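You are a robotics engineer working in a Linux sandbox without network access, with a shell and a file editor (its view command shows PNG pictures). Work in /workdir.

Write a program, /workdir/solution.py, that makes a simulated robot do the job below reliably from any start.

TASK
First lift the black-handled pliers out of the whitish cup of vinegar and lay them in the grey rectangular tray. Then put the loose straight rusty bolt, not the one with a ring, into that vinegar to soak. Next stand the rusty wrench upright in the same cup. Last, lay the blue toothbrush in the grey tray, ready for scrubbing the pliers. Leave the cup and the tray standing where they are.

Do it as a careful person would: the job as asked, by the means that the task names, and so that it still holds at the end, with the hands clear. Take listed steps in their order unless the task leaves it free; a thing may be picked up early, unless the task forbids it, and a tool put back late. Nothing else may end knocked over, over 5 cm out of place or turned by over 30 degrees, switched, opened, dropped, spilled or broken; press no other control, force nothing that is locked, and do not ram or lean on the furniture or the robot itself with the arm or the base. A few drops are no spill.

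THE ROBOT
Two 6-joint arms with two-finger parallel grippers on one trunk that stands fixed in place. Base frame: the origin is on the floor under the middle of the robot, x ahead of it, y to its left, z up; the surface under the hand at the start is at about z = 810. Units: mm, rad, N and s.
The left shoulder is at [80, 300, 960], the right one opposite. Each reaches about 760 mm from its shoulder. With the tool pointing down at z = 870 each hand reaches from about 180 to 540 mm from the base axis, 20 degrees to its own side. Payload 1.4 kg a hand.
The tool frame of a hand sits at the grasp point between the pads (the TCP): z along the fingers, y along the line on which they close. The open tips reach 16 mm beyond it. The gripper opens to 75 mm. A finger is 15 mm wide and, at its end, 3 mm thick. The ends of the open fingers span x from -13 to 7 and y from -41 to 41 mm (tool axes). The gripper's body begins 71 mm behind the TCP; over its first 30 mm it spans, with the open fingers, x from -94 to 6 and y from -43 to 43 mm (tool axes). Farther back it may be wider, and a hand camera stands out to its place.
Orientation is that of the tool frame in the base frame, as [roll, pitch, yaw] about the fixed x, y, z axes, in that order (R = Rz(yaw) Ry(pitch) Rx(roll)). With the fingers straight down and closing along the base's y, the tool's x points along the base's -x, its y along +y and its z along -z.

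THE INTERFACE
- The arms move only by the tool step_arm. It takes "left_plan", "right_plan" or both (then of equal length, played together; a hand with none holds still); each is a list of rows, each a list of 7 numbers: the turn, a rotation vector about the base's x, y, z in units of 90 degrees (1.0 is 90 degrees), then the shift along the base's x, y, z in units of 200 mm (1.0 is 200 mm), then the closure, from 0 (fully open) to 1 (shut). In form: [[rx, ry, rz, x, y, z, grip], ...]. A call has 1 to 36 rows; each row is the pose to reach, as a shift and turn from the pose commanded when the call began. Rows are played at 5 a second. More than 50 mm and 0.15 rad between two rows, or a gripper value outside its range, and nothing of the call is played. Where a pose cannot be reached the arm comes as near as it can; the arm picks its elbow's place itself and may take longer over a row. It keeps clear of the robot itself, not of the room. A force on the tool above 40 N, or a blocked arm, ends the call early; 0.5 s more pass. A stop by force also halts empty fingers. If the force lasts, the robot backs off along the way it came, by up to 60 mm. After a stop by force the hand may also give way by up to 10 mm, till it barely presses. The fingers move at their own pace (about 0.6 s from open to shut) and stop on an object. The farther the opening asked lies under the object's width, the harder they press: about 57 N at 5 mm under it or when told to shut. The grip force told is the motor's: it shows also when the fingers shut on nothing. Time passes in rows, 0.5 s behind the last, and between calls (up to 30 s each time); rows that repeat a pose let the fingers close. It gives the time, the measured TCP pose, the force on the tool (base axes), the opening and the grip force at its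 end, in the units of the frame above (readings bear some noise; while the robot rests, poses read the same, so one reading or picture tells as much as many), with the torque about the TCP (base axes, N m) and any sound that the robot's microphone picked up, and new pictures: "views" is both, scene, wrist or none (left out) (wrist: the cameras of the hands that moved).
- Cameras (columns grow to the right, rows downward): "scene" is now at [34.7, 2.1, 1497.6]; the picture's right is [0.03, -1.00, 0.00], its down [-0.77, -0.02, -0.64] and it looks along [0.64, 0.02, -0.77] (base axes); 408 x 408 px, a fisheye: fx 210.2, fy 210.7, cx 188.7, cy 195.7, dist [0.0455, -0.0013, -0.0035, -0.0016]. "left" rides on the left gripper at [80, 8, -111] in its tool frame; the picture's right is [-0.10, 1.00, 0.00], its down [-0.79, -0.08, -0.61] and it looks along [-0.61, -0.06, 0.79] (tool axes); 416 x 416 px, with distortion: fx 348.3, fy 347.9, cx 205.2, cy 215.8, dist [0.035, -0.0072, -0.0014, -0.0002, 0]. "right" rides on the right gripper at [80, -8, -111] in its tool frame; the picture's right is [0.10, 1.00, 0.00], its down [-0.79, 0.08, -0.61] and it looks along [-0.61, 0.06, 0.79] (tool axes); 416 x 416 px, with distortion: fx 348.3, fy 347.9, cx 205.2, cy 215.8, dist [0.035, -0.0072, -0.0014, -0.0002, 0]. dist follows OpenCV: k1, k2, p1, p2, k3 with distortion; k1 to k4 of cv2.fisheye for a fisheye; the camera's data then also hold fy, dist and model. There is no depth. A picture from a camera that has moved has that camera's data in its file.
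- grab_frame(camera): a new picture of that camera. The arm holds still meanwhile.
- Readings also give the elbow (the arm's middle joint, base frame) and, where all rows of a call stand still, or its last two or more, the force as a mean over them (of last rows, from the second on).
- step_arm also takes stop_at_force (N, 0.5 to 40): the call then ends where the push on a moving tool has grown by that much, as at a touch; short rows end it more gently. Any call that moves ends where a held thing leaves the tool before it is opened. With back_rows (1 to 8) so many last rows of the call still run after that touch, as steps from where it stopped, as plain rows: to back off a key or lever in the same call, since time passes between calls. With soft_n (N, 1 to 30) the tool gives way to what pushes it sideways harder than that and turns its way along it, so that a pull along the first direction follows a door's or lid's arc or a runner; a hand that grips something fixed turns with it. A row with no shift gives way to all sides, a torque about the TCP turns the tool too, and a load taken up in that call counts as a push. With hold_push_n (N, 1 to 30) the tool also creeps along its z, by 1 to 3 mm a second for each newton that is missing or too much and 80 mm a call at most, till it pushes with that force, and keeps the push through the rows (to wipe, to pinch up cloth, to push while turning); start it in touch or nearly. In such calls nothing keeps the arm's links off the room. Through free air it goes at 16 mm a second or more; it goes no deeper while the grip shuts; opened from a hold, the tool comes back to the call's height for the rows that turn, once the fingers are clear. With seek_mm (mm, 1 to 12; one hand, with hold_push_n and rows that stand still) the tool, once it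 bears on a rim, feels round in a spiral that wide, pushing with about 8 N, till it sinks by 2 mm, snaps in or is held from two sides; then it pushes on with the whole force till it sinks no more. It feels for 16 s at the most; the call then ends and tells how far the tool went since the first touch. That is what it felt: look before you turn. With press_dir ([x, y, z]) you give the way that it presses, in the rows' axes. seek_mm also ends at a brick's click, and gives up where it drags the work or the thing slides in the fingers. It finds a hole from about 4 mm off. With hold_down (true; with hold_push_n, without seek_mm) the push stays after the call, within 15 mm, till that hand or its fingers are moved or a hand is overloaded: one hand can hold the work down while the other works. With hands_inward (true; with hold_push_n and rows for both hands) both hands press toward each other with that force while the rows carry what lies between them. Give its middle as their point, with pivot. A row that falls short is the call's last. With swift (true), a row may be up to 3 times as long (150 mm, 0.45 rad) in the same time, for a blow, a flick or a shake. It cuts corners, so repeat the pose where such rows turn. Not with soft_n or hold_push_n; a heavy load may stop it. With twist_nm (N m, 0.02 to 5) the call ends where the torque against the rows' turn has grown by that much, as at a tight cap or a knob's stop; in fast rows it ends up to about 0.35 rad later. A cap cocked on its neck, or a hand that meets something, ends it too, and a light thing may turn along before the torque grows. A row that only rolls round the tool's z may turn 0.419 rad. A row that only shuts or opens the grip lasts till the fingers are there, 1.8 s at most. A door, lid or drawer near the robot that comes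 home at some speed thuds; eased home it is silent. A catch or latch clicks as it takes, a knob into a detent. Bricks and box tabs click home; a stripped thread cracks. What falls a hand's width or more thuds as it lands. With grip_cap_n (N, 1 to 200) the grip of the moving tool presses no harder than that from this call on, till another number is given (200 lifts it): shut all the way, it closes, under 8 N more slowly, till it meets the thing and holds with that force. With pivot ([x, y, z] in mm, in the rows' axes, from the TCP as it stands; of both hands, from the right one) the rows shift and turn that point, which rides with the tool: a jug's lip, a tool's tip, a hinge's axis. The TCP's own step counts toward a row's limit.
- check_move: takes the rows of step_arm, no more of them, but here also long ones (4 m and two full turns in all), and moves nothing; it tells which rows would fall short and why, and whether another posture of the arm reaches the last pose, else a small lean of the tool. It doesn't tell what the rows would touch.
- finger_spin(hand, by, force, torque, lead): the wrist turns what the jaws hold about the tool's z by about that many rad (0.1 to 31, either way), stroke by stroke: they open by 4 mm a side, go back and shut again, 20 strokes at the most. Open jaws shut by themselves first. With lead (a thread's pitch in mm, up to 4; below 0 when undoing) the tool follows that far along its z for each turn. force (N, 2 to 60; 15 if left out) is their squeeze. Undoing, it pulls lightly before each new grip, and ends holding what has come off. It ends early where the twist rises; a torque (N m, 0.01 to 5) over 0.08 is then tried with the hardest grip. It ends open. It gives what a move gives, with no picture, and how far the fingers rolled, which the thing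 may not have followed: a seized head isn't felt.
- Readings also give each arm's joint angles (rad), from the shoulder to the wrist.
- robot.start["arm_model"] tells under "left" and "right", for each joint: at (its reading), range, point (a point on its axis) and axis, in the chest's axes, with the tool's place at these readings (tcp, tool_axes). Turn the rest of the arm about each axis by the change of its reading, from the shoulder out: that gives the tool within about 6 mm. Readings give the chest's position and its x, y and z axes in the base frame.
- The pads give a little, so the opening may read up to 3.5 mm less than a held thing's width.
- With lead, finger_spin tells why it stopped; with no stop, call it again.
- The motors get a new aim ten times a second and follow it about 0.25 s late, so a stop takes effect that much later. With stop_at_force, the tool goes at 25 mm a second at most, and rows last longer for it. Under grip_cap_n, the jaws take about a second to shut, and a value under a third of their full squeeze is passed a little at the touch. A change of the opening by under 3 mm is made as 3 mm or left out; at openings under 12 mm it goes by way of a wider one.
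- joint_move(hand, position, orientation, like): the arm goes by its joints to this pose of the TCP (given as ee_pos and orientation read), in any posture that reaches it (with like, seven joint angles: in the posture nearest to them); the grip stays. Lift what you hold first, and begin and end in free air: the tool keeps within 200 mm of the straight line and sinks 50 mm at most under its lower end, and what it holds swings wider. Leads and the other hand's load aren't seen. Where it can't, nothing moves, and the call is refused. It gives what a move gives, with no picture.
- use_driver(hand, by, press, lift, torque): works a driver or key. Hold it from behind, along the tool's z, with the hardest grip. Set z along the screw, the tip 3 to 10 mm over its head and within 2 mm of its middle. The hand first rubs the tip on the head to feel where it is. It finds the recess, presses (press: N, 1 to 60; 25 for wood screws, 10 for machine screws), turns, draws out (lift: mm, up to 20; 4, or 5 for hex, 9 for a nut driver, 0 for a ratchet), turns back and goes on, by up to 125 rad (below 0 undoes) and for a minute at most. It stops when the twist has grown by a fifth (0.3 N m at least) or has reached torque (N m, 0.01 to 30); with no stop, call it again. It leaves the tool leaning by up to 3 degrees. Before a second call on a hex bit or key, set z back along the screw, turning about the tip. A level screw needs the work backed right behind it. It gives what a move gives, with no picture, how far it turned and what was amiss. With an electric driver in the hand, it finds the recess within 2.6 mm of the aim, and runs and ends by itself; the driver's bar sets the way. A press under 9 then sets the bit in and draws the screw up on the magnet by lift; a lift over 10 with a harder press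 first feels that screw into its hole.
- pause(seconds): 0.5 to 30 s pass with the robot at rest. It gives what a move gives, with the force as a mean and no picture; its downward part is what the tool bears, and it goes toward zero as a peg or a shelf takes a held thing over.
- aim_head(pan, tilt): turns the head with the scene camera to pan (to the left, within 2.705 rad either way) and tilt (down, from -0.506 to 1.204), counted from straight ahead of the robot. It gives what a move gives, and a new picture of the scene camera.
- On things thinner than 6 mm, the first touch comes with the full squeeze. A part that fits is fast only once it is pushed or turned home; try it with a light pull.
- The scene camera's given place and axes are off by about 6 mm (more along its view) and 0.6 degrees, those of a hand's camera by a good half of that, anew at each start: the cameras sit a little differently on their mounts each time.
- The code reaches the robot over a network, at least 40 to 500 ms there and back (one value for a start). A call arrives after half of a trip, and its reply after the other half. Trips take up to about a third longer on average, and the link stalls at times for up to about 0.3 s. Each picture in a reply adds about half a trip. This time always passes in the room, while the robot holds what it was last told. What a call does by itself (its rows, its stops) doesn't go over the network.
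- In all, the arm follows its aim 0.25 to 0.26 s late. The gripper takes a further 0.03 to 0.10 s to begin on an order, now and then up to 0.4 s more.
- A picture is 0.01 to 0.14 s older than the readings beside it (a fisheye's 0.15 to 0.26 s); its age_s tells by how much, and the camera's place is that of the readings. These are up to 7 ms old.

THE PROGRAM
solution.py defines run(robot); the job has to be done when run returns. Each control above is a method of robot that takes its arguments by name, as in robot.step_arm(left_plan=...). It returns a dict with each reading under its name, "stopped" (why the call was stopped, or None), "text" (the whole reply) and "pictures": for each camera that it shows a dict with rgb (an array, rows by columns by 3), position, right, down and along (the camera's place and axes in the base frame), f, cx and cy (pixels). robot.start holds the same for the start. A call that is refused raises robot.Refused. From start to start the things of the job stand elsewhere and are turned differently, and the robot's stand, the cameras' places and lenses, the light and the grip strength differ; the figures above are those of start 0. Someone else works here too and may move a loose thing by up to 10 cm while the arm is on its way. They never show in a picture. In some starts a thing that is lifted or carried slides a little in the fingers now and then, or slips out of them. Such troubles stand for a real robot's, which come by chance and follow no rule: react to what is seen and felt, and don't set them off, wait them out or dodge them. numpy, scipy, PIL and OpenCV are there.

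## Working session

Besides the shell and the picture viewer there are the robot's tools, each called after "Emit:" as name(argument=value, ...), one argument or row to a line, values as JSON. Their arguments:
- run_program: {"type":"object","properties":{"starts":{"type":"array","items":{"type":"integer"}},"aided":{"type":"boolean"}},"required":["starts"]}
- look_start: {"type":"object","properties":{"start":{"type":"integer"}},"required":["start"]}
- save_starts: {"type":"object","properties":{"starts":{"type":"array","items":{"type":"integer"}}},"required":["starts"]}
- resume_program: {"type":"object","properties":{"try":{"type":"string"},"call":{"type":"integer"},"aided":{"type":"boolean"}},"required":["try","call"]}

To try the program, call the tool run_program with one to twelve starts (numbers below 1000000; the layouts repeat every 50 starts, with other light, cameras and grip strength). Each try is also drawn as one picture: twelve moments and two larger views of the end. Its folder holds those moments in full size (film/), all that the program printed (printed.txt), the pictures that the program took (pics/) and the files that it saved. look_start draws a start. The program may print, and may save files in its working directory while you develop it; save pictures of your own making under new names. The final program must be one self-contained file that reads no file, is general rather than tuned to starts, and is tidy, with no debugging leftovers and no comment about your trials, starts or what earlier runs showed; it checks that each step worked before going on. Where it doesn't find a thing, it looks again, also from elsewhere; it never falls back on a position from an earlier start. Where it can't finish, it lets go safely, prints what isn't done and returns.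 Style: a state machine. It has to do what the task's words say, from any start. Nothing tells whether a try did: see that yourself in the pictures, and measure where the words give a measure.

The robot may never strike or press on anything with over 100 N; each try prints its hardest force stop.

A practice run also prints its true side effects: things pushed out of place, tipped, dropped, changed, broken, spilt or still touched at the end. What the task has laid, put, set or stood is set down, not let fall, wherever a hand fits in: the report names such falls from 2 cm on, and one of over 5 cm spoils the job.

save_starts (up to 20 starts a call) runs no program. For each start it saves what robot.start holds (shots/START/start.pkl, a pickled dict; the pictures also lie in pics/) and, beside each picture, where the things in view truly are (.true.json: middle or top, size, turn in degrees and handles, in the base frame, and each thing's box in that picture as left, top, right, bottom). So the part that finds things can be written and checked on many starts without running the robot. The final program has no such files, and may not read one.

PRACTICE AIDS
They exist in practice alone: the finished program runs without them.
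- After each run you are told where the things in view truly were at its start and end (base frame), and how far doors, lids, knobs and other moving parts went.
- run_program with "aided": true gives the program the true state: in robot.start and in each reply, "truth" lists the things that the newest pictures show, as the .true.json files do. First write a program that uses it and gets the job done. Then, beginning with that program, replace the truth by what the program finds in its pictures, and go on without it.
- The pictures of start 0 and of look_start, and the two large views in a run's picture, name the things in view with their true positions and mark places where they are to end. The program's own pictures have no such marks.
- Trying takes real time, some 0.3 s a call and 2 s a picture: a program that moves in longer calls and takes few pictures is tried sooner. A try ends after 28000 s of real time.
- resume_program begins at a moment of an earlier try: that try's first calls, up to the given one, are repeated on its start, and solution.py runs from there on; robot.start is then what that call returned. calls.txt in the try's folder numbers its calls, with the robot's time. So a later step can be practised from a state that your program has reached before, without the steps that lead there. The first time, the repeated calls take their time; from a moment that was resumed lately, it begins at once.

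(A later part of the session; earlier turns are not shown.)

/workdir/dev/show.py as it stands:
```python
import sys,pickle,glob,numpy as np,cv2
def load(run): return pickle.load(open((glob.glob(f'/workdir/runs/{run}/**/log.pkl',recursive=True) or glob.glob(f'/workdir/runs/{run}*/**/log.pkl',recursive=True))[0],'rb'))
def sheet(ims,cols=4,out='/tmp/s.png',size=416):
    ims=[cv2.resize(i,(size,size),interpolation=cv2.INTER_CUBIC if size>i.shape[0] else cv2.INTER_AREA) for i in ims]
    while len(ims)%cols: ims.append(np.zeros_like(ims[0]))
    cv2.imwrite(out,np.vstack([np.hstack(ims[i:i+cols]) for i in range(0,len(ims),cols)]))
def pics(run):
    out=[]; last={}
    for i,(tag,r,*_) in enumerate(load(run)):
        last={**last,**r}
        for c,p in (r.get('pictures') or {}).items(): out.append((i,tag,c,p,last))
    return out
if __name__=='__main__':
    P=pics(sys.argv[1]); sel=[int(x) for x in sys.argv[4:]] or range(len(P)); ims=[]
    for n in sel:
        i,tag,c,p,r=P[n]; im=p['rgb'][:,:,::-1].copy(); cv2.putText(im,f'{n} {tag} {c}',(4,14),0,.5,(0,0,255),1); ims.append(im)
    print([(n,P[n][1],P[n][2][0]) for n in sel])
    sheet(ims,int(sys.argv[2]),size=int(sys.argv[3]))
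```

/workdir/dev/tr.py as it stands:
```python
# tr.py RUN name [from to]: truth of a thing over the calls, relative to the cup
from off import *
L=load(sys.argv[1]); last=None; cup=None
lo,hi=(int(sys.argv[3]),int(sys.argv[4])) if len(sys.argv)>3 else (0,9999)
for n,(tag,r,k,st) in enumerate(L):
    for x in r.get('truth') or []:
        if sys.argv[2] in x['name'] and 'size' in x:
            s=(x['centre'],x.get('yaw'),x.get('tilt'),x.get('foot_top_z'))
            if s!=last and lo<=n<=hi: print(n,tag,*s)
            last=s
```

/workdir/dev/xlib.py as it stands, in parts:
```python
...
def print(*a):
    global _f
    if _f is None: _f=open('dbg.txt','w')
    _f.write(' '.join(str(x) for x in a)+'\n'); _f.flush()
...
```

```bash
cd /workdir && cat src/70_planning.py
```

```text
# ---------------------------------------------------------------- planning
# Every plan is the minimum of a cost over a few parameters. A cost of IMPOSSIBLE or more
# means that a joint limit or a needed gap is not kept.

IMPOSSIBLE = 1000.0
PAD = 0.5            # tool x of the middle of the pads' ends
BACKGROUND = 745.0   # the x from which on other things may stand
HANDLE_GRIP = -65.0  # where along the pliers the fingers take the handles


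def shortfall(value, need, wish, weight):
    """No cost from the wished value up, the weight at the needed one, IMPOSSIBLE below that."""
    lack = np.maximum(wish - value, 0) / (wish - need)
    return np.where(lack > 1, IMPOSSIBLE * lack, weight * lack ** 2)


def reach_cost(arm, *tools):
    return shortfall(np.min([arm.slack(arm.solve(tool)) for tool in tools], 0), 0.03, 0.25, 4)


def arm_solid(arm, q, opening=None):
    """Hand, load and links of an arm at the joints q."""
    tool = arm.tool(q)
    load = [placed(arm.held.shape.solid, tool @ arm.hold)] if arm.held else []
    return joined(hand_solid(tool, arm.opening if opening is None else opening), arm.links(q), *load)


def free_gap(room, arm, q):
    """The gap that an arm on its way keeps from the table, the things and the other arm."""
    solid, other = arm_solid(arm, q), arm.rig.other(arm)
    centres, radii = arm_solid(other, other.joints)
    return np.min([room.gap(solid), lowest(solid) - TABLE,
                   between(solid, (centres[::4], radii[::4] + 25))], 0)


def hand_cost(room, tool, opening, ignoring, need=3.0):
    """The cost of a hand's nearness to things, where only its fingertips may touch the table."""
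    return (shortfall(room.gap(hand_solid(tool, opening), ignoring), need, need + 12, 6)
            + shortfall(lowest(placed(PALM, tool)) - TABLE, 6, 25, 4))


def plan_path(room, arm, goal):
    """A joint path to a goal, bowed as far as it takes to keep clear of everything."""
    start = arm.joints
    count = int(np.abs((goal - start) * LEVER).max() / 30) + 8
    t = np.linspace(0, 1, count)
    bows = np.stack([np.sin(math.pi * t ** 0.6), np.sin(math.pi * (1 - t) ** 0.6)], -1)
    straight = np.linspace(start, goal, count)
    ends = free_gap(room, arm, straight[[0, -1]])
    allowed = np.minimum(np.minimum(ends[0] + 150 * t, ends[1] + 150 * (1 - t)) - 2, 25)

    def bowed(swivel, *bends):
        shoulder, elbow = (np.stack(bends[i::2], -1) @ bows.T for i in (0, 1))
        swing = swivel[:, None] * np.sin(math.pi * t)
        return straight + np.stack([swing, shoulder, elbow, -shoulder - elbow, 0 * swing, 0 * swing], -1)

    def cost(*parameters):
        paths = bowed(*parameters)
        return (shortfall((free_gap(room, arm, paths) - allowed).min(-1), -12, 0, 30)
                + shortfall(arm.slack(paths[:, 1:-1]).min(-1), -0.06, 0, 5) + 10 * norm(np.array(parameters).T) ** 2)

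    if cost(*np.zeros((5, 1)))[0] < 1:
        return straight
    least, best = minimise(cost, [(-0.3, 0.3)] + [(-0.6, 0.2), (-0.5, 0.5)] * 2, size=32, rounds=6)
    if least >= IMPOSSIBLE:
        raise Trouble(f"the {arm.side} arm has no clear way")
    return bowed(*best[:, None])[0]


def plan_escape(room, arm, wish):
    """The end of a straight move that takes the hand and its load away from all it is near."""
    here = arm.pose

    def end(x, y, z, tip):
        return Pose(here.p + vec(x, y, z), here.R @ about(1, tip))

    def cost(x, y, z, tip):
        q = arm.solve(here.towards(end(x, y, z, tip)[:, None], np.linspace(0.08, 1, 9)))
        gaps = free_gap(room, arm, q)
        return (shortfall(gaps[:, -1], 0.4 * wish, wish, 60) + (np.maximum(4 - gaps, 0) ** 2).sum(-1)
                + shortfall(arm.slack(q[:, 3:]).min(-1), -0.03, 0.15, 4)
                + z / 60 + (x ** 2 + y ** 2) / 30 ** 2 + (tip / 0.2) ** 2)

    return end(*minimise(cost, [(-70, 70), (-70, 70), (10, 200), (-0.4, 0.4)], size=64, rounds=8)[1])


def plan_view(room, arm, points, distance=260, steepness=60 * DEG, across=None, keep_off=None):
    """A tool pose from which an arm's camera sees the points, if it can across the given plane."""
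    centre = points.mean(0)
    aim = np.array([0, -0.27, 1])
    straighten = about(0, -math.atan2(-aim[1], aim[2]))
    joints = arm.joints

    def camera(azimuth, dip, span, roll):
        R = about(2, azimuth) @ about(1, math.pi / 2 + dip) @ about(2, math.pi / 2 + roll)
        return Pose(centre - span[..., None] * R[..., 2], R @ straighten)

    def cost(azimuth, dip, span, roll):
        eye = camera(azimuth, dip, span, roll)
        q = arm.solve(eye @ arm.mount.inverse())
        seen = sample(arm.lens.free, arm.lens.pixels(eye.inverse().carry(points))).mean(-1)
        sight = centre + unit(eye.p - centre)[:, None] * np.arange(70, 200, 10)[:, None], np.zeros(13)
        other = arm.rig.other(arm)
        hidden = np.minimum(room.gap(sight, ITEMS), between(sight, hand_solid(other.pose, other.opening)))
        hand = hand_solid(arm.tool(q), FULL_OPENING)[0]
        before_shelf = np.maximum(BACKGROUND - hand[..., 0], hand[..., 2] - TABLE - 160).min(-1)
        total = (shortfall(before_shelf, 0, 20, 2) + shortfall(arm.slack(q), 0.03, 0.2, 2) + shortfall(free_gap(room, arm, q), 20, 45, 4)
                 + 25 * (1 - seen) + ((span - distance) / 70) ** 2 + ((dip - steepness) / (14 * DEG)) ** 2
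                 + 5 * np.clip(1 - hidden / 20, 0, 1) + 0.3 * norm(q - joints))
        if across is not None:
            total += 12 * (1 - (unit(eye.p - centre) @ across) ** 2)
        if keep_off is not None:
            total += shortfall(between(arm_solid(arm, q), keep_off), 30, 70, 4)
        return total

    facing = bearing(arm.side, centre)
    least, best = minimise(cost, [(facing - 1.6, facing + 1.6), (10 * DEG, 89 * DEG), (190, 560), (-2.2, 2.2)])
    if least >= IMPOSSIBLE:
        raise Trouble(f"the {arm.side} hand cannot get a view")
    return camera(*best) @ arm.mount.inverse()


def grasp(item, place, grip, station, pitch, lean):
    """The tool pose that takes a lying item, and the item's pose in the tool frame.

    The fingers close across the item at x = station, their ends on the floor. They are pitched
    along the item and lean across it; the camera is on the item's -x side unless flipped.
    """
    _, _, width, flip, _ = grip
    axes = tool_axes(flip, pitch)
    R = about(2, place.yaw) @ about(0, lean) @ axes
    point = place.p + np.asarray(station)[..., None] * place.R[..., 0]
    floor = place.p[..., 2] - item.shape.rest.p[2]
    drop = -(R[..., 2, :] @ finger_points(width)[:18].T).min(-1)
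    pad = vec(PAD, 0, np.maximum((floor + drop + PAD * R[..., 2, 0] - point[..., 2]) / -R[..., 2, 2], 0))
    turned = flipped(axes) @ item.shape.rest.R
    return Pose(point - apply(R, pad), R), Pose(pad - np.asarray(station)[..., None] * turned[..., 0], turned)


def grasp_cost(room, arm, item, place, grip, station, pitch, lean):
    tool, hold = grasp(item, place, grip, station, pitch, lean)
    depth = hold.p[..., 2] + station * hold.R[..., 2, 0]
    x, _, z = np.moveaxis(hold.carry(np.array([(x, 0, s * h) for x, h in item.shoulders for s in (1, -1)])), -1, 0)
    beside = np.maximum(x - FINGER_FRONT, np.interp(-z, -FINGER[:, 0], FINGER[:, 1]) - x).min(-1)
    return (grip[4] + reach_cost(arm, tool, backed(tool, 75), raised(tool, 50)) + shortfall(beside, 1.5, 5, 2)
            + hand_cost(room, tool, grip[2] + 22, [item]) + shortfall(-depth, -17, -12, 12)
            + (pitch / (25 * DEG)) ** 2 + (lean / (12 * DEG)) ** 2)


def resting(item, hold, level, roll, slope, floor):
    """The tool pose at which a held item, rolled and sloped from a level pose, meets the floor."""
    thing = level @ Pose(np.zeros(3), about(1, slope) @ about(0, roll) @ item.shape.rest.R)
    tool = thing @ hold.inverse()
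    low = lowest(joined(placed(item.shape.solid, thing), (tool.carry(finger_points(24)[:18]), np.zeros(18))))
    return raised(tool, floor - low)


class IntoTray:
    """Ways of laying an item in the tray."""

    def __init__(self, room, item):
        self.room, self.item = room, item
        self.bounds = [(-35, 35), (-45, 45), (0, 2), (-0.4, 0.4), (-0.8, 0.8), (-0.2, 0.2), (0, 12)]

    def tool(self, arm, hold, x, y, reverse, yaw, roll, slope, height):
        level = self.room.tray @ lying(x, y, yaw + math.pi * (reverse > 1), 0)
        return resting(self.item, hold, level, roll, slope, TRAY_FLOOR + height)

    def entry(self, tool, hold):
        return raised(tool, TRAY_HEIGHT + 30)

    def cost(self, arm, hold, opening, x, y, reverse, yaw, roll, slope, height):
        room, tool = self.room, self.tool(arm, hold, x, y, reverse, yaw, roll, slope, height)
        centres, radii = placed(self.item.shape.solid, tool @ hold)
        inside = -(outside_tray(room.tray, centres) + radii).max(-1)
        total = (reach_cost(arm, tool, self.entry(tool, hold)) + shortfall(inside, 3, 13, 8)
                 + hand_cost(room, tool, opening + 10, [THE_PLIERS, self.item])
                 + (roll / (13 * DEG)) ** 2 + (slope / (5 * DEG)) ** 2 + height / 2)
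        if self.item is THE_PLIERS:
            return total + np.maximum(16 - y * np.sign(room.tray.R[:, 1] @ (room.tray.p - FOOT["right"])), 0) / 8
        if THE_PLIERS in room.places:
            others, their_radii = placed(PLIERS.solid, room.places[THE_PLIERS])
            beside = between((centres * [1, 1, 0], radii), (others * [1, 1, 0], their_radii))
            total += np.clip(6 - beside, 0, 12) * 0.7
        return total


class IntoCup:
    """Ways of lowering an item, free end first, into the cup."""

    def __init__(self, room, item):
        self.room, self.item = room, item
        self.stands = item is THE_WRENCH
        self.bounds = [(-0.9, 0.9), (-0.45, 0.45), (-0.2, 0.2), (-24, 24), (-24, 24), (0, 14 if self.stands else 90)]

    def foot(self, hold):
        """The direction of the item's free end, and that end, in the tool frame."""
        axis = hold.R[..., 0] * np.sign((hold.R[..., 0] * (hold.p - vec(0, 0, 10))).sum(-1))[..., None]
        return axis, hold.p + axis * (self.item.shape.solid[:, 0] + self.item.shape.solid[:, 3]).max()

    def tool(self, arm, hold, swing, lean, roll, x, y, height):
        axis, foot = self.foot(hold)
        tilt = math.pi / 2 - np.arctan2(axis[..., 2], axis[..., 0]) + lean
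        R = tool_axes(bearing(arm.side, self.room.cup.p) + swing, tilt, roll)
        return Pose(self.room.cup.p + vec(x, y, CUP_FLOOR - TABLE + height) - apply(R, foot), R)

    def entry(self, tool, hold):
        foot = tool.p + apply(tool.R, self.foot(hold)[1])
        return raised(tool, TABLE + CUP_HEIGHT + 22 - foot[..., 2])

    def cost(self, arm, hold, opening, swing, lean, roll, x, y, height):
        room, tool = self.room, self.tool(arm, hold, swing, lean, roll, x, y, height)
        solid = centres, radii = placed(self.item.shape.solid, tool @ hold)
        low = centres[..., 2] < TABLE + CUP_HEIGHT + 5
        inside = np.where(low, -outside_cup(room.cup, centres) - radii, 30).min(-1)
        total = (reach_cost(arm, tool, self.entry(tool, hold)) + (swing / 0.5) ** 2
                 + hand_cost(room, tool, opening + 22, [self.item, THE_BOLT], need=4))
        if not self.stands:
            return total + shortfall(inside, 5, 16, 6) + height / 4
        offset, up = vec(x, y, 0), -apply(tool.R, self.foot(hold)[0])
        total += (shortfall(inside, 2, 6, 3) + height / 3 + ((norm(offset) - 15) / 7) ** 2
                  + (norm(up[..., :2] - 0.1 * unit(offset)[..., :2]) / 0.08) ** 2)
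        if THE_BOLT in room.places:
            total += np.maximum(7 - between(solid, placed(BOLT.solid, room.places[THE_BOLT])), 0)
        return total + sum(np.maximum(20 - norm(offset[..., :2] - spot), 0) for spot in room.blocked)


class OntoTable:
    """Ways of laying an item on bare table, handy for the arm that is nearest to its goal."""

    def __init__(self, room, item):
        self.room, self.item = room, item
        goal = room.tray if item.goal == "tray" else room.cup
        self.next_foot = min(FOOT.values(), key=lambda foot: norm(foot - goal.p))
        self.bounds = [(300, 520), (-420, 420), (-math.pi, math.pi), (-0.4, 0.4), (-0.15, 0.15)]

    def tool(self, arm, hold, x, y, yaw, roll, slope):
        return resting(self.item, hold, lying(x, y, yaw), roll, slope, TABLE)

    def entry(self, tool, hold):
        return raised(tool, 50)

    def spot_cost(self, thing):
        solid = placed(self.item.shape.solid, thing)
        return (shortfall(self.room.gap(solid, [self.item]), 20, 70, 10) + 40 * self.room.clutter_at(solid[0]).max(-1)
                + (np.maximum(norm((thing.p - self.next_foot)[..., :2]) - 400, 0) / 25) ** 2)

    def cost(self, arm, hold, opening, x, y, yaw, roll, slope):
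        tool = self.tool(arm, hold, x, y, yaw, roll, slope)
        return (reach_cost(arm, tool, self.entry(tool, hold)) + self.spot_cost(tool @ hold)
                + hand_cost(self.room, tool, opening + 12, [self.item], need=10)
                + (roll / (12 * DEG)) ** 2 + (slope / (5 * DEG)) ** 2)


def plan_grasp(room, arms, item, way):
    """The cheapest arm, grip and (station, pitch, lean) from which the way can be gone, or None."""
    place, plans = room.places[item], []
    for arm, grip in itertools.product(arms, item.grips):
        bounds = [grip[:2], (-30 * DEG, 52 * DEG), (-45 * DEG, 45 * DEG)]

        def taking(*how):
            return grasp_cost(room, arm, item, place, grip, *how)

        def both(*how):
            hold = grasp(item, place, grip, *how[:3])[1]
            return taking(*how[:3]) + way.cost(arm, hold, grip[2], *how[3:])

        if minimise(taking, bounds, size=48, rounds=4)[0] < IMPOSSIBLE:
            cost, how = minimise(both, bounds + way.bounds, rounds=14)
            plans.append((cost, arm, grip, how[:3]))
    best = min(plans, key=lambda plan: plan[0], default=[IMPOSSIBLE])
    return best[1:] if best[0] < IMPOSSIBLE else None


def plan_release(arm, way):
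    """The tool pose at which the held item is to be let go, or None."""
    least, how = minimise(lambda *how: way.cost(arm, arm.hold, arm.opening, *how), way.bounds, rounds=14)
    return way.tool(arm, arm.hold, *how) if least < IMPOSSIBLE else None


def handle_grasp(place, behind, swing, tilt):
    """The tool pose that takes both handles of the standing pliers, with the fingers on the rim."""
    across = place.R[:, 1]
    R = tool_axes(math.atan2(across[1], across[0]) + math.pi * (behind - 0.5) + swing, tilt)
    point = place.p + HANDLE_GRIP * place.R[:, 0]
    tool = Pose(point - apply(R, vec(-3, 0, 3)), R)
    return raised(tool, TABLE + CUP_HEIGHT - (tool.p + apply(R, vec(FINGER_FRONT, 0, 0)))[..., 2])


def plan_handle_grasp(room, arms):
    """The best arm and (behind, swing, tilt) for drawing the pliers out of the cup."""
    place, plans = room.places[THE_PLIERS], []
    for arm, behind in itertools.product(arms, (0, 1)):
        def cost(swing, tilt, back, tip):
            tool = handle_grasp(place, behind, swing, tilt)
            up = Pose(raised(backed(tool, back), 160).p, tool.R @ about(1, -tip))
            body = placed(PALM, tool)
            return (reach_cost(arm, tool, raised(tool, 45), up) + shortfall(room.gap(body, [THE_PLIERS]), 3, 15, 4)
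                    + shortfall(lowest(body) - TABLE, 6, 25, 4)
                    + (swing / (5 * DEG)) ** 2 + ((tilt - 80 * DEG) / (8 * DEG)) ** 2 + (back / 15) ** 2 + (tip / 0.2) ** 2)

        least, how = minimise(cost, [(-0.35, 0.35), (55 * DEG, 90 * DEG), (0, 35), (0, 0.3)], size=64)
        plans.append((least, arm, (behind, *how[:2])))
    least, arm, how = min(plans, key=lambda plan: plan[0])
    if least >= IMPOSSIBLE:
        raise Trouble("the pliers' handles are out of reach")
    return arm, how


def plan_laying_arc(room, arm):
    """Tool poses that set the nose of the hanging pliers on bare table and swing them down flat."""
    way, nose = OntoTable(room, THE_PLIERS), vec(79, 0, 0)
    face_up = about(0, math.pi * (arm.hold.R[2, 2] > 0))
    slopes = np.linspace(66, 4, 12) * DEG

    def arc(x, y, yaw):
        R = about(2, yaw)[..., None, :, :] @ about(1, slopes) @ face_up
        return Pose(vec(x, y, TABLE + 2)[..., None, :] - R @ nose, R)

    def cost(x, y, yaw):
        things = arc(x, y, yaw)[:, [0, 4, 8, 11]]
        tools = things @ arm.hold.inverse()
        return (reach_cost(arm, raised(tools[:, 0], 45), tools[:, 1], tools[:, 2], tools[:, 3])
                + way.spot_cost(things[:, 3]) + hand_cost(room, tools, FULL_OPENING, [THE_PLIERS], need=10).max(-1)
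                + norm(things.p[:, 0] - arm.pose.p) / 200)

    least, how = minimise(cost, [(230, 480), (-420, 420), (math.pi - 1.7, math.pi + 1.7)], size=96)
    if least >= IMPOSSIBLE:
        raise Trouble("there is no room to lay the pliers down")
    return arc(*how) @ arm.hold.inverse()
```

```bash
cd /workdir/dev && cat fits.py | head -40; grep -n -A22 "^PICK bolt" ../runs/015_start17/dbg.txt | head -60; ls ../runs/015_start17/film
```

```text
# fits.py RUN cols size idx...   (idx: #n fit overlay, or cN = picture at call N)
from off import *
run=sys.argv[1]; rig,V,T=replay(run); by={v.n:v for v in V}
F=pickle.load(open(glob.glob(f'/workdir/runs/{run}/fits.pkl')[0],'rb')); ims=[]; size=int(sys.argv[3])
for a in sys.argv[4:]:
    if a[0]=='c':
        lo,*hi=[int(x) for x in a[1:].split('-')]
        for n in by:
            if lo<=n<=(hi[0] if hi else lo): im=cv2.resize(u8(by[n]),(size,size),interpolation=cv2.INTER_AREA); cv2.putText(im,f'c{n} {by[n].tag}',(3,12),0,.45,(0,0,255),1); ims.append(im)
        continue
    kind,name,score,(p,R),ns=F[int(a)]; sh=getattr(sol,name); pose=Pose(p,R); P=pose.carry(sh.points)
    for n in ns[:2]:
        im=crop(by[n],P.mean(0),norm(P-P.mean(0)).max()*1.15+25,size,[P]); cv2.putText(im,f'#{a} {name} {score:.2f}',(3,12),0,.45,(0,0,255),1); ims.append(im)
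sheet(ims,int(sys.argv[2]),size=size)
49:PICK bolt call 84 pic 23 t=233
50-   grasp IntoCup ('left', 0, array([-17.6,  17.4, -20. ]))
51-   #17 again BOLT 0.90 [553.7  -1.1 818.4] yaw 93 moved [0.7 2.1 0. ] 0.1
52-   settle [-0.2 -0.2  1.1] -> [-0.2 -0.2  1.1] 0
53-   closed to 9.0
54-CARRY bolt call 92 pic 24 t=256
55-   settle [ 0.4 -0.2  0.3] -> [ 0.4 -0.2  0.3] 0
56-INSPECT bolt call 93 pic 24 t=262
57-   #18 held BOLT 0.80 [ 722.6  155.9 1005.9] yaw 164 slid [-1.5 -0.5 -0.3] pitch -1 chg 2
58-   #19 again CUP 0.88 [707.8 157.2 810. ] yaw -5 moved [-3.5 -1.5  0. ] -11.5
59-LOWER bolt call 95 pic 25 t=270
60-   settle [-0.3 -0.3  2. ] -> [-0.3 -0.3  2. ] 0
61-RELEASE bolt call 97 pic 25 t=274
62-SEEK bolt call 99 pic 25 t=279
63-   #20 incup BOLT 0.35 [743.8 153.1 855.3] yaw 36 tilt 14
64-   #21 incup BOLT 0.37 [744.8 154.7 855.7] yaw 20 tilt 11
65-   #22 incup BOLT 0.37 [743.4 155.2 855.5] yaw 22 tilt 13
66-   #23 lying BOLT 0.65 [840.1 145.1 818.4] yaw 171 next [0.39, 0.37]
67-   #24 lying BOLT 0.41 [665.8   2.7 818.4] yaw -85 next [0.39, 0.35]
68-   #25 lying BOLT 0.41 [665.8   2.6 818.4] yaw -85 next [0.32, 0.27]
69-SWEEP bolt call 119 pic 32 t=363
70-SURVEY bolt call 154 pic 48 t=435
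71-   #26 lying CUP 0.68 [707.5 160.3 810. ] yaw -10 next [0.27, 0.27]
00_0s.png
01_24s.png
02_47s.png
03_77s.png
04_126s.png
05_167s.png
06_205s.png
07_254s.png
08_327s.png
09_410s.png
10_485s.png
11_603s.png
```

```bash
cd /workdir && cat src/25_hand.py src/30_arm.py src/60_room.py
```

```text
# ---------------------------------------------------------------- the hand

FULL_OPENING = 75.0
# A finger, from its end to its root: z, the x of its back edge, its thickness.
FINGER = np.array([(16, -4.5, 2.4), (0, -13, 4.6), (-11, -21, 7), (-18, -28, 10),
                   (-38, -47, 18), (-49, -68, 21), (-58, -92, 24)])
FINGER_FRONT = 6.5
FINGER_APEX = vec(6.5, 39.6, 16.0)     # of an open finger, as its camera sees it


def finger_corners(opening, sign):
    """The corners of a finger's cross-sections, (sections, 4, 3), in the tool frame."""
    z, back, thickness = FINGER.T[:, :, None]
    x = np.hstack([back, back, 0 * z + FINGER_FRONT, 0 * z + FINGER_FRONT])
    return vec(x, sign * (opening / 2 + thickness * [0, 0.6, 1, 0]), z)


def box_points(low, high, step):
    """Points on the faces of a box."""
    points = vec(*grid(*[np.linspace(a, b, math.ceil((b - a) / step) + 1) for a, b in zip(low, high)]))
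    return points[(np.isclose(points, low) | np.isclose(points, high)).any(-1)]


def mask_hand(view, tool, opening, margin=4):
    """Marks what the gripper at this tool pose hides from its own camera."""
    solids = [box_points((-94, -60, -100), (6, 60, -62), 200)]
    for sign in (1, -1):
        corners = finger_corners(opening, sign)
        solids += [corners[i:i + 2].reshape(-1, 3) for i in range(len(corners) - 1)]
    hidden = np.zeros(view.free.shape, np.uint8)
    for solid in solids:
        outline = cv2.convexHull(view.project(tool.carry(solid)).astype(np.int32))
        cv2.fillConvexPoly(hidden, outline, 1)
        cv2.polylines(hidden, [outline], True, 1, 2 * margin)
    view.free = 1 - hidden.astype(np.float32)


def finger_points(opening):
    """Points along the edges of both fingers, from the ends to the roots."""
    z = np.arange(16, -57, -6.0)
    back, thickness = (np.interp(-z, -FINGER[:, 0], FINGER[:, i]) for i in (1, 2))
    edges = [(FINGER_FRONT, 0), (FINGER_FRONT, thickness), (back, 0.6 * thickness)]
    return np.stack([vec(x, sign * (opening / 2 + y), z) for x, y in edges for sign in (1, -1)], 1).reshape(-1, 3)


def balls(points, radius):
    return np.c_[points, np.broadcast_to(radius, len(points))]


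# The gripper's body, its motor, and the camera on its bracket.
PALM = np.vstack([balls(box_points((-84, -36, -92), (-4, 36, -70), 20), 11),
                  balls(vec(-44, 0, [-115, -140, -167]), 33),
                  balls(vec([5, 25, 45, 62], 0, -123), 9),
                  balls(vec(83, [-10, 10], -122), 17)])


# -------------------------------------------------------------------- arms

STIFFNESS = np.array([80, 80, 80, 10, 10, 10]) * 1e3       # N mm per rad
FRICTION = np.array([0.15, 0.6, 0.4, 0.3, 0.27, 0.27]) * DEG  # how far each joint trails its command
PLAY = np.array([0.15, 0.06, 0.04, 0.0, 0.11, 0.04]) * DEG   # how far each link trails its motor
FLEX = np.array([0, 0.1, 0.11, 0.47, 0, 0]) * DEG            # per N m of the arm's own weight
LEVER = np.array([550, 550, 400, 240, 170, 60])             # rough mm at the fingers per rad
SPEED = {"fast": 34.0, "carry": 24.0, "slow": 9.0}          # mm per row


def weight_torque(q):
    """What the arm's own weight does to each joint, in N m."""
    bend = q[..., 1] + q[..., 2]
    wrist = 1.46 * np.sin(bend + q[..., 3])
    elbow = wrist + 5.2 * np.sin(bend - ELBOW_SET)
    return np.stack([0 * bend, elbow + 8.3 * np.sin(q[..., 1]), elbow, wrist, 0 * bend, 0 * bend], -1)


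class Arm:
    """One arm, moved in true joint angles: the motors' readings plus their calibrated errors."""

    def __init__(self, rig, side):
        self.rig, self.side = rig, side
        self.offset, self.base = np.zeros(6), Pose(np.zeros(3), np.eye(3))
        self.lens = View(side, rig.reply["pictures"][side])
        self.mount = self.told_mount = self.read_pose().inverse() @ self.lens.told
        mask_hand(self.lens, self.read_pose(), FULL_OPENING, margin=14)
        self.command = self.motors
        self.trail = np.zeros(6)      # the way each joint moved last
        self.trim = np.zeros(6)       # sag that the load model does not explain
        self.closure = 0.0
        self.held = None              # the item in the fingers
        self.hold = None              # its pose in the tool frame

    def read_pose(self):
        reply = self.rig.reply
        return Pose(reply[f"{self.side}_ee_pos"],
                    Rotation.from_euler("xyz", reply[f"{self.side}_orientation"]).as_matrix())

    def bias(self, q, trail=0.0):
        """How far the true joint angles lie beyond the readings."""
        return self.offset + FLEX * weight_torque(q) - PLAY * trail

    @property
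    def motors(self):
        return inverse(self.side, self.read_pose())

    @property
    def joints(self):
        motors = self.motors
        return motors + self.bias(motors, self.trail)

    def tool(self, q):
        return self.base @ forward(self.side, q)

    def solve(self, pose):
        return inverse(self.side, self.base.inverse() @ pose)

    @property
    def pose(self):
        return self.tool(self.joints)

    @property
    def opening(self):
        return self.rig.reply[f"{self.side}_opening"]

    @property
    def is_empty(self):
        return self.opening < 2.5

    def slack(self, q):
        """How far the joints are from their limits; below 0 they cannot be reached."""
        motors = q - self.bias(q)
        margin = np.minimum(motors - JOINT_LOW, JOINT_HIGH - motors)
        margin[..., 2] = np.minimum(margin[..., 2], q[..., 2] - JOINT_LOW[2])
        return margin.min(-1)

    def sag(self, q):
        """The extra command that carries the load."""
        height = forward(self.side, q).p[..., None, 2]
        rise = forward(self.side, q[..., None, :] + 1e-4 * np.eye(6)).p[..., 2] - height
        return (self.held.weight if self.held else 0) * rise / 1e-4 / STIFFNESS

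    def send(self, commands, **options):
        """Plays motor commands, one per row. Raises Trouble if the robot stops them."""
        while len(commands):
            rows, commands = commands[:36], commands[36:]
            start, poses = forward(self.side, self.command), forward(self.side, rows)
            plan = np.c_[turn_of(poses.R @ start.R.T) / (90 * DEG), (poses.p - start.p) / 200,
                         np.full(len(rows), self.closure)]
            reply = self.rig.step(**{f"{self.side}_plan": plan.tolist()}, **options)
            self.command = rows[-1]
            if reply["stopped"]:
                self.command = self.motors
                self.trail, self.trim = np.zeros(6), np.zeros(6)
                raise Trouble(f"the {self.side} arm {reply['stopped']}")
            if self.held and self.is_empty:
                raise Trouble(f"the {self.held.name} slipped out")

    def spaced(self, path, step):
        """A joint path cut into steps of at most so many mm, slower at both ends."""
        poses = forward(self.side, path)
        swing = norm(turn_of(poses.R[1:] @ flipped(poses.R[:-1])))
        length = np.r_[0, np.cumsum(np.maximum(norm(np.diff(poses.p, axis=0)), swing * 310) + 1e-6)]
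        count = math.ceil(length[-1] / step) + 1
        strides = np.minimum(1, 0.5 * np.minimum(np.arange(count) + 1, count - np.arange(count)))
        marks = np.cumsum(strides) / strides.sum() * length[-1]
        return np.stack([np.interp(marks, length, path[:, j]) for j in range(6)], -1)

    def follow(self, path, speed="carry"):
        """Moves along a joint path, making up for the load and the joints' friction."""
        here = self.joints
        path = self.spaced(np.vstack([here, path]), SPEED[speed])
        trails = []
        for move in np.diff(np.vstack([here, path]), axis=0):
            self.trail = np.clip(self.trail + np.clip(move * LEVER / 0.7, -1, 1), -1, 1)
            trails.append(self.trail)
        trails = np.array(trails)
        self.ease_into(path - self.bias(path, trails) + self.sag(path) + self.trim + FRICTION * trails)

    def ease_into(self, commands):
        """Sends commands, with rows put in wherever a step would be too long."""
        commands = np.vstack([self.command, np.clip(commands, JOINT_LOW - 0.035, JOINT_HIGH + 0.035)])
        poses = forward(self.side, commands)
        swing = norm(turn_of(poses.R[1:] @ flipped(poses.R[:-1])))
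        parts = np.ceil(np.maximum(norm(np.diff(poses.p, axis=0)) / 46, swing / 0.14) + 1e-6).astype(int)
        self.send(np.vstack([np.linspace(a, b, n + 1)[1:] for a, b, n in zip(commands, commands[1:], parts)]))

    def settle(self, goal, within=2.0, tries=4):
        """Corrects the command until the fingers rest at the goal pose."""
        q = self.solve(goal)
        for _ in range(tries):
            if norm(self.pose.p - goal.p) <= within:
                break
            before, error = self.motors, q - self.joints
            error[np.abs(error) * LEVER < within / 2] = 0
            push, lag = np.sign(error), self.command - before - self.sag(q) - self.trim
            breakaway = np.clip(FRICTION - push * lag, 0.1 * FRICTION, 2 * FRICTION)
            self.ease_into(np.array([self.command + 0.8 * error + push * breakaway] * 2))
            self.trail = np.clip(self.trail + (self.motors - before) / (0.15 * DEG), -1, 1)
            if self.held:
                self.trim = np.clip(self.trim + 0.4 * error, -1.5 * DEG, 1.5 * DEG)

    def line(self, goal, start=None):
        """The joint path that takes the tool straight to a pose."""
        start = self.pose if start is None else start
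        span = max(norm(goal.p - start.p), 200 * norm(turn_of(goal.R @ start.R.T)))
        return self.solve(start.towards(goal, np.linspace(0, 1, int(span / 5) + 2)))

    def glide(self, goal, speed="slow"):
        path = self.line(goal)
        if self.slack(path[1:]).min() < -0.12:
            raise Trouble(f"the {self.side} arm cannot go straight there")
        self.follow(path, speed)

    def grip(self, opening, rows=4, **options):
        self.closure = float(np.clip(1 - opening / FULL_OPENING, 0, 1))
        self.send(np.array([self.command] * rows), **options)

    def camera_pose(self, motors, trail):
        return self.tool(motors + self.bias(motors, trail)) @ self.mount

    def links(self, q):
        """Balls that fill the upper arm, the forearm and the wrist."""
        knots = chain(self.side, q)[1] @ self.base.R.T + self.base.p
        share = np.linspace(0.2, 1, 5)[:, None]
        centres = np.concatenate([knots[..., i, None, :] * (1 - share) + knots[..., i + 1, None, :] * share
                                  for i in range(3)], -2)
        return centres, np.full(centres.shape[-2], 40.0)

    def look(self):
        view = View(self.side, self.rig.robot.grab_frame(camera=self.side)["pictures"][self.side])
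        view.motors, view.trail = inverse(self.side, view.told @ self.told_mount.inverse()), self.trail
        view.pose = self.camera_pose(view.motors, view.trail)
        mask_hand(view, view.pose @ self.mount.inverse(), self.opening)
        return view


class Rig:
    """The robot: its arms and its latest readings."""

    def __init__(self, robot):
        self.robot, self.reply = robot, robot.start
        self.arms = {side: Arm(self, side) for side in SIDES}

    def step(self, **arguments):
        try:
            self.reply = self.robot.step_arm(**arguments)
        except self.robot.Refused as refusal:
            raise Trouble(f"a move was refused: {refusal}") from None
        return self.reply

    def other(self, arm):
        return next(a for a in self.arms.values() if a is not arm)


# ---------------------------------------------------------------- the room

CUP_FLOOR, TRAY_FLOOR = TABLE + 4, TABLE + 2.5


def wall_gap(outside, above):
    """The distance from a thin upright wall, of points so far outside it and above its rim."""
    return np.hypot(outside, np.maximum(above, 0))


def outside_cup(cup, points):
    share = np.clip((points[..., 2] - TABLE) / CUP_HEIGHT, 0, 1)
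    return norm(points[..., :2] - cup.p[:2]) - (CUP_FLOOR_RADIUS + share * (CUP_RADIUS - 1.5 - CUP_FLOOR_RADIUS))


def outside_tray(tray, points):
    corner = np.abs((points - tray.p) @ tray.R[:, :2]) - (TRAY_HALF - 2 - 18)
    taper = 5 * np.clip(1 - (points[..., 2] - TABLE) / TRAY_HEIGHT, 0, 1)
    return norm(np.maximum(corner, 0)) + np.minimum(corner.max(-1), 0) - 18 + taper


def joined(*solids):
    """Several (centres, radii) as one."""
    shape = np.broadcast_shapes(*[centres.shape[:-2] for centres, _ in solids])
    return (np.concatenate([np.broadcast_to(c, shape + c.shape[-2:]) for c, _ in solids], -2),
            np.concatenate([radii for _, radii in solids]))


def placed(solid, pose):
    return pose.carry(solid[:, :3]), solid[:, 3]


def hand_solid(tool, opening):
    return placed(np.vstack([balls(finger_points(opening), 0), PALM]), tool)


def lowest(solid):
    return (solid[0][..., 2] - solid[1]).min(-1)


def between(first, second):
    """The gap between a stack of solids and a single one."""
    (centres, radii), (others, their_radii) = first, second
    flat = centres.reshape(-1, 3)
    gaps = np.concatenate([(cdist(part, others) - their_radii).min(1)
                           for part in np.array_split(flat, len(flat) // 1000 + 1)])
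    return (gaps.reshape(centres.shape[:-1]) - radii).min(-1)


class Room:
    """What is known of the things on the table."""

    def __init__(self):
        self.cup = self.tray = None
        self.other_cups = []
        self.places = {}      # the pose of each item that is not in a hand
        self.blocked = []     # spots of the cup's floor that the wrench did not get down to
        self.chart = Chart((200, -700), (900, 700), 4.0)
        self.clutter = None

    def map_clutter(self, views):
        """Marks where the table is unseen or not bare: a hole, a thing, its edge."""
        tones = []
        for view in views:
            seen = view.sees(self.chart.points)
            tone = sample(view.tones(2.0), view.project(self.chart.points)).mean(-1)
            tones.append(np.ma.masked_array(tone - np.percentile(tone[seen], 75) if seen.any() else tone, ~seen))
        dark = np.ma.median(np.ma.stack(tones), axis=0).filled(-1) < -0.4
        self.clutter = blur((dark | (self.chart.points[..., 0] < TABLE_LOW[0] + 20)).astype(np.float32), 4)

    def clutter_at(self, points):
        return 1 - sample(1 - self.clutter, (points[..., 1::-1] - self.chart.low[::-1]) / self.chart.step)

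    def gap(self, solid, ignoring=()):
        """How far a solid is from everything that stands or lies on the table."""
        centres, radii = solid
        gaps = [np.full(centres.shape[:-1], 200.0)]
        height = centres[..., 2] - TABLE
        if self.cup:
            gaps.append(wall_gap(outside_cup(self.cup, centres), height - CUP_HEIGHT) - 1.5)
        if self.tray:
            gaps.append(wall_gap(outside_tray(self.tray, centres), height - TRAY_HEIGHT) - 1)
        gaps += [wall_gap(np.maximum(outside_cup(cup, centres), 0), height - CUP_HEIGHT) - 10
                 for cup in self.other_cups]
        gap = (np.min(gaps, 0) - radii).min(-1)
        things = [placed(item.shape.solid, place) for item, place in self.places.items() if item not in ignoring]
        return np.minimum(gap, between(solid, joined(*things))) if things else gap

    def in_cup(self, place):
        return outside_cup(self.cup, place.p) < 0 and abs(place.R[2, 0]) > 0.5

    def in_tray(self, item, place):
        return outside_tray(self.tray, placed(item.shape.solid, place)[0]).max() < 4

    def floor_under(self, point):
        return TRAY_FLOOR if self.tray and outside_tray(self.tray, point) < 0 else TABLE
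```

```bash
cd /workdir/dev && OMP_NUM_THREADS=1 python fits.py 015_start17 3 340 18 20 c99-112 && sed -n 92,100p ../runs/015_start17/calls.txt | cut -c1-220
```

```text
92 262.4 s step_arm
93 269.5 s step_arm
94 269.7 s grab_frame
95 271.8 s step_arm
96 273.6 s step_arm
97 275.6 s step_arm
98 279.0 s step_arm
99 285.4 s step_arm
100 290.8 s step_arm
```

View /tmp/s.png

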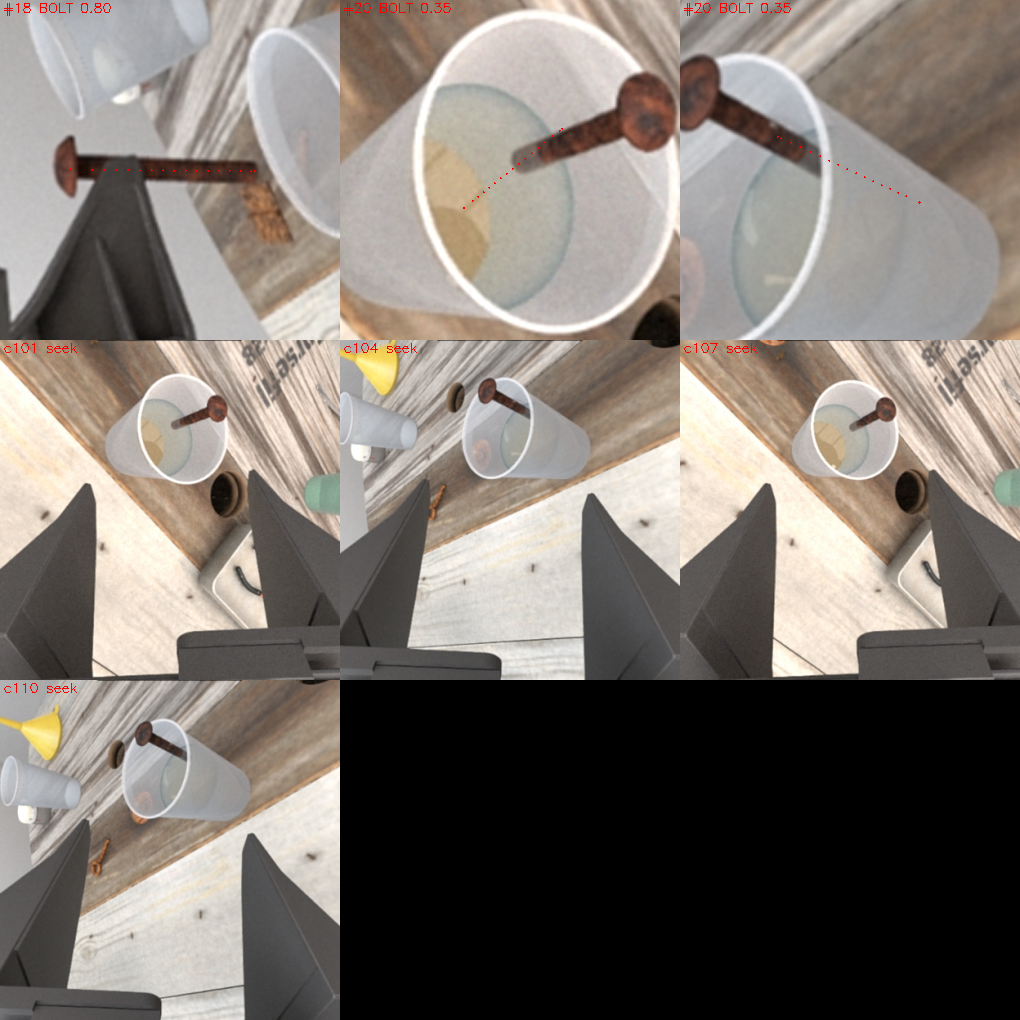

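```bash
cd /workdir/dev && OMP_NUM_THREADS=1 python - <<'E'
from off import *
L=load('015_start4'); names=set()
for tag,r,k,st in L:
    for x in r.get('truth') or []: names.add(x['name'])
print(names)
E
OMP_NUM_THREADS=1 python tr.py 015_start4 "vinegar" | tail; OMP_NUM_THREADS=1 python tr.py 015_start4 "wrench" | tail -12; grep -A16 "^PICK wrench" ../runs/015_start4/dbg.txt; grep -A7 "^PICK wrench" ../runs/015_start3/dbg.txt | head -34
```

```text
{'hinge', 'spoon', 'pliers handle', 'green toothbrush', 'steel scourer', 'fish print cup', 'rinse cup', 'blue toothbrush', 'coach bolt', 'old wrench', 'vinegar bottle', 'plain cup', 'eye bolt', 'wire brush', 'long-nose pliers', 'soaking tray', 'dry leaf scrap', 'lid', 'soak cup'}
47 draw [1076.0, 70.0, 936.0] -82.0 0 [810.0, 1063.0]
114 pick [406.0, 301.0, 814.0] -82.0 1 [808.0, 819.0]
115 pick [407.0, 299.0, 862.0] -82.0 1 [856.0, 867.0]
116 carry [605.0, 136.0, 1049.0] -102.0 90 [961.0, 1138.0]
117 inspect [605.0, 136.0, 1049.0] -100.0 89 [961.0, 1137.0]
119 carry [608.0, 135.0, 1043.0] -92.0 87 [954.0, 1131.0]
121 lower [609.0, 135.0, 997.0] -91.0 87 [908.0, 1085.0]
122 lower [608.0, 137.0, 950.0] -90.0 87 [861.0, 1038.0]
123 lower [609.0, 138.0, 905.0] -92.0 87 [817.0, 993.0]
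124 lower [611.0, 137.0, 905.0] -97.0 88 [817.0, 993.0]
125 lower [611.0, 137.0, 905.0] -98.0 88 [817.0, 993.0]
126 release [614.0, 149.0, 900.0] 107.0 93 [812.0, 987.0]
127 release [617.0, 150.0, 900.0] 79.0 91 [812.0, 987.0]
PICK wrench call 108 pic 27 t=277
   grasp IntoCup ('left', 0, array([48.6, -0.9, -0.5]))
   #21 again WRENCH 0.75 [398.2 305.5 814. ] yaw -81 moved [0.1 2.4 0. ] 1.7
   settle [-0.6 -0.  -0.1] -> [-0.6 -0.  -0.1] 0
   closed to 17.3
CARRY wrench call 116 pic 28 t=299
   settle [ 0.7  0.1 -0.3] -> [ 0.7  0.1 -0.3] 0
INSPECT wrench call 117 pic 28 t=307
   #22 held WRENCH 0.60 [ 597.   135.6 1052.3] yaw -92 slid [-7.2 -1.5 -0.8] pitch 1 chg 8
   #23 again CUP 0.82 [607.3 163.  810. ] yaw -0 moved [-0.9 -1.2  0. ] 3.5
CARRY wrench call 119 pic 29 t=313
   settle [-1.3 -1.7 -0.7] -> [-1.3 -1.7 -0.7] 0
INSPECT wrench call 120 pic 29 t=315
   #24 held WRENCH 0.60 [ 600.2  135.9 1046.2] yaw -93 slid [-0.4  0.5  0.1] pitch -1 chg 2
   #25 again CUP 0.83 [607.1 163.1 810. ] yaw -3 moved [-0.5 -0.9  0. ] 0.2
LOWER wrench call 121 pic 30 t=315
   settle [-0.2 -0.1  5. ] -> [ 1.2 -0.4  4.4] 2
PICK wrench call 112 pic 27 t=299
   grasp IntoCup ('left', 0, array([47.2,  8.7, 13.9]))
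   #21 again WRENCH 0.76 [524.8 283.2 814. ] yaw -22 moved [ 2.2 -0.1  0. ] 0.5
   settle [-1.1 -0.4  2. ] -> [-1.1  1.8 -2.1] 4
   closed to 0.0
   TROUBLE the fingers closed to 0 mm on the wrench
RECOVER wrench call 123 pic 28 t=323
SEEK wrench call 124 pic 28 t=324
--
PICK wrench call 129 pic 29 t=337
   grasp IntoCup ('left', 0, array([49. , 10.2, 12.3]))
   #23 again WRENCH 0.76 [526.5 285.4 814. ] yaw -19 moved [-1.7 -1.9  0. ] 0.8
   settle [-0.1 -0.2  1.7] -> [-1.3 -0.1  0. ] 1
   closed to 0.0
   TROUBLE the fingers closed to 0 mm on the wrench
RECOVER wrench call 136 pic 30 t=352
SEEK wrench call 137 pic 30 t=354
--
PICK wrench call 141 pic 31 t=363
   grasp IntoCup ('left', 0, array([48.6, 11.1, 12.5]))
   #25 again WRENCH 0.78 [528.6 287.2 814. ] yaw -14 moved [-0.6 -0.8  0. ] 0.6
   settle [-0.2 -1.   1.7] -> [2.6 2.  2.3] 4
   closed to 0.0
   TROUBLE the fingers closed to 0 mm on the wrench
RECOVER wrench call 151 pic 32 t=378
SEEK wrench call 152 pic 32 t=380
--
PICK wrench call 156 pic 33 t=389
   grasp IntoCup None
   grasp OntoTable ('left', 0, array([45.7, 15.4, -0.1]))
   #27 again WRENCH 0.79 [528.7 290.2 814. ] yaw -10 moved [-2.8 -1.7  0. ] 0.6
   settle [-0.4  1.3 -1. ] -> [ 0.4  0.5 -1. ] 1
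   closed to 14.3
CARRY wrench call 164 pic 34 t=404
```

```bash
cd /workdir/dev && for s in 2 3 4 8 9 17; do echo "== $s"; OMP_NUM_THREADS=1 python tr.py 015_start$s "soak cup" | awk 'NR==1||1' | cut -c1-60 | tail -6; done; OMP_NUM_THREADS=1 python tr.py 015_start4 "coach bolt" 95 130| tail -8; cat t_plan.py
```

```text
== 2
== 3
== 4
== 8
== 9
== 17
97 lower [619.0, 161.0, 909.0] -18.0 70 [864.0, 954.0]
98 lower [618.0, 161.0, 906.0] -18.0 70 [861.0, 951.0]
99 release [625.0, 157.0, 852.0] -23.0 63 [808.0, 897.0]
122 lower [625.0, 157.0, 853.0] -23.0 63 [808.0, 897.0]
123 lower [624.0, 157.0, 852.0] -27.0 63 [807.0, 897.0]
124 lower [624.0, 158.0, 852.0] -28.0 62 [808.0, 897.0]
126 release [619.0, 155.0, 848.0] -36.0 51 [807.0, 890.0]
127 release [619.0, 156.0, 849.0] -35.0 51 [807.0, 890.0]
from off import *
import json
def standing_pliers(cup, azimuth, out, aside, up, lean, skew):
    R = about(2, azimuth) @ about(1, math.pi / 2 + lean) @ about(2, skew)
    return Pose(cup.p + apply(about(2, azimuth), vec(out, aside, up)) + 80 * R[..., 0], R)
def layout(n):
    T={}
    for c in ('scene','left','right'):
        d=json.load(open(f'/workdir/shots/{n}/pics/000_{c}.true.json')); L=d if isinstance(d,list) else d['things']
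        for x in L: T[x['name']]=x
    rig=Rig(Fake(pickle.load(open(f'/workdir/shots/{n}/start.pkl','rb'))))
    room=Room(); room.cup=tpose(T['fish print cup']); room.tray=tpose(T['soaking tray'])
    room.clutter=blur((room.chart.points[...,0]<300).astype(np.float32),4)
    room.other_cups=[tpose(T[k]) for k in ('rinse cup','plain cup') if k in T]
    for it,k in ((THE_BOLT,'coach bolt'),(THE_WRENCH,'old wrench'),(THE_BRUSH,'blue toothbrush')):
        if k in T: t=T[k]; room.places[it]=it.shape.at(*t['centre'][:2],t['yaw']*DEG)
    room.places[THE_PLIERS]=standing_pliers(room.cup,24*DEG,36,0,152,21*DEG,0)
    return rig,room
if __name__=='__main__':
  for n in range(int(sys.argv[1]),35,2):
    rig,room=layout(n); arms=list(rig.arms.values()); t0=time.time(); out=[]
    try:
        arm,how=plan_handle_grasp(room,arms); tool=handle_grasp(room.places[THE_PLIERS],*how); out.append('H %s %d sw%d t%d'%(arm.side[0],how[0],how[1]/DEG,how[2]/DEG))
        arm.hold=tool.inverse()@room.places[THE_PLIERS]; arc=plan_laying_arc(room,arm); th=arc[-1]@arm.hold
        room.places[THE_PLIERS]=PLIERS.at(*th.p[:2],th.yaw); out.append('lay %d,%d,%d'%(*th.p[:2],th.yaw/DEG))
    except Trouble as e: out.append(str(e))
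    for it in ITEMS:
        if it not in room.places: continue
        way=(IntoTray if it.goal=='tray' else IntoCup)(room,it); p=plan_grasp(room,arms,it,way)
        if not p:
            p=plan_grasp(room,arms,it,OntoTable(room,it)); out.append(it.name[:3]+(' VIA' if p else ' NONE')); del room.places[it]; continue
        arm,grip,how=p; tool,arm.hold=grasp(it,room.places[it],grip,*how); arm.held=it; rig.reply=dict(rig.reply); rig.reply[arm.side+'_opening']=grip[2]
        try:
            t=plan_release(arm,way)
            if not t: raise Trouble
            th=t@arm.hold
            out.append('%s %s%d p%d l%d z%d'%(it.name[:3],arm.side[0],it.grips.index(grip),how[1]/DEG,how[2]/DEG,lowest(placed(it.shape.solid,th))-TABLE))
        except Trouble as e: out.append(it.name[:3]+' NOREL')
        arm.held=None
        if it is THE_PLIERS: room.places[it]=th
        else: del room.places[it]
    print(n,' | '.join(out),'%ds'%(time.time()-t0),flush=True)Traceback (most recent call last):
  File "/workdir/dev/tr.py", line 8, in <module>
    s=(x['centre'],x.get('yaw'),x.get('tilt'),x.get('foot_top_z'))
       ~^^^^^^^^^^
KeyError: 'centre'
Traceback (most recent call last):
  File "/workdir/dev/tr.py", line 8, in <module>
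    s=(x['centre'],x.get('yaw'),x.get('tilt'),x.get('foot_top_z'))
       ~^^^^^^^^^^
KeyError: 'centre'
Traceback (most recent call last):
  File "/workdir/dev/tr.py", line 8, in <module>
    s=(x['centre'],x.get('yaw'),x.get('tilt'),x.get('foot_top_z'))
       ~^^^^^^^^^^
KeyError: 'centre'
Traceback (most recent call last):
  File "/workdir/dev/tr.py", line 8, in <module>
    s=(x['centre'],x.get('yaw'),x.get('tilt'),x.get('foot_top_z'))
       ~^^^^^^^^^^
KeyError: 'centre'
Traceback (most recent call last):
  File "/workdir/dev/tr.py", line 8, in <module>
    s=(x['centre'],x.get('yaw'),x.get('tilt'),x.get('foot_top_z'))
       ~^^^^^^^^^^
KeyError: 'centre'
Traceback (most recent call last):
  File "/workdir/dev/tr.py", line 8, in <module>
    s=(x['centre'],x.get('yaw'),x.get('tilt'),x.get('foot_top_z'))
       ~^^^^^^^^^^
KeyError: 'centre'
```

```bash
cd /workdir/dev && sed -i "s/s=(x\['centre'\]/s=(x.get('centre') or x.get('top_centre') or x.get('top')/" tr.py && OMP_NUM_THREADS=1 python - <<'E'
from off import *
L=load('015_start4')
print([x for x in L[0][1]['truth'] if x['name']=='fish print cup'])
E
for s in 2 3 4 8 9 17; do echo "== $s"; OMP_NUM_THREADS=1 python tr.py 015_start$s "fish print cup" | cut -c1-60 | tail -5; done
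```

```text
[{'name': 'fish print cup', 'centre': [616.0, 160.0, 877.0], 'size': [91.0, 91.0, 134.0], 'yaw': -90.0, 'tilt': 0, 'foot_top_z': [810.0, 944.0]}]
== 2
0 start [580.0, 154.0, 877.0] -90.0 0 [810.0, 944.0]
== 3
0 start [580.0, 123.0, 877.0] -90.0 0 [810.0, 944.0]
113 pick [581.0, 122.0, 877.0] -90.0 0 [810.0, 944.0]
== 4
0 start [616.0, 160.0, 877.0] -90.0 0 [810.0, 944.0]
126 release [615.0, 151.0, 877.0] -92.0 0 [810.0, 944.0]
== 8
0 start [630.0, 130.0, 877.0] -90.0 0 [810.0, 944.0]
150 release [630.0, 131.0, 877.0] -90.0 0 [810.0, 944.0]
== 9
0 start [630.0, 207.0, 877.0] -90.0 0 [810.0, 944.0]
== 17
0 start [723.0, 160.0, 877.0] -90.0 0 [810.0, 944.0]
97 release [724.0, 160.0, 877.0] -90.0 0 [810.0, 944.0]
```

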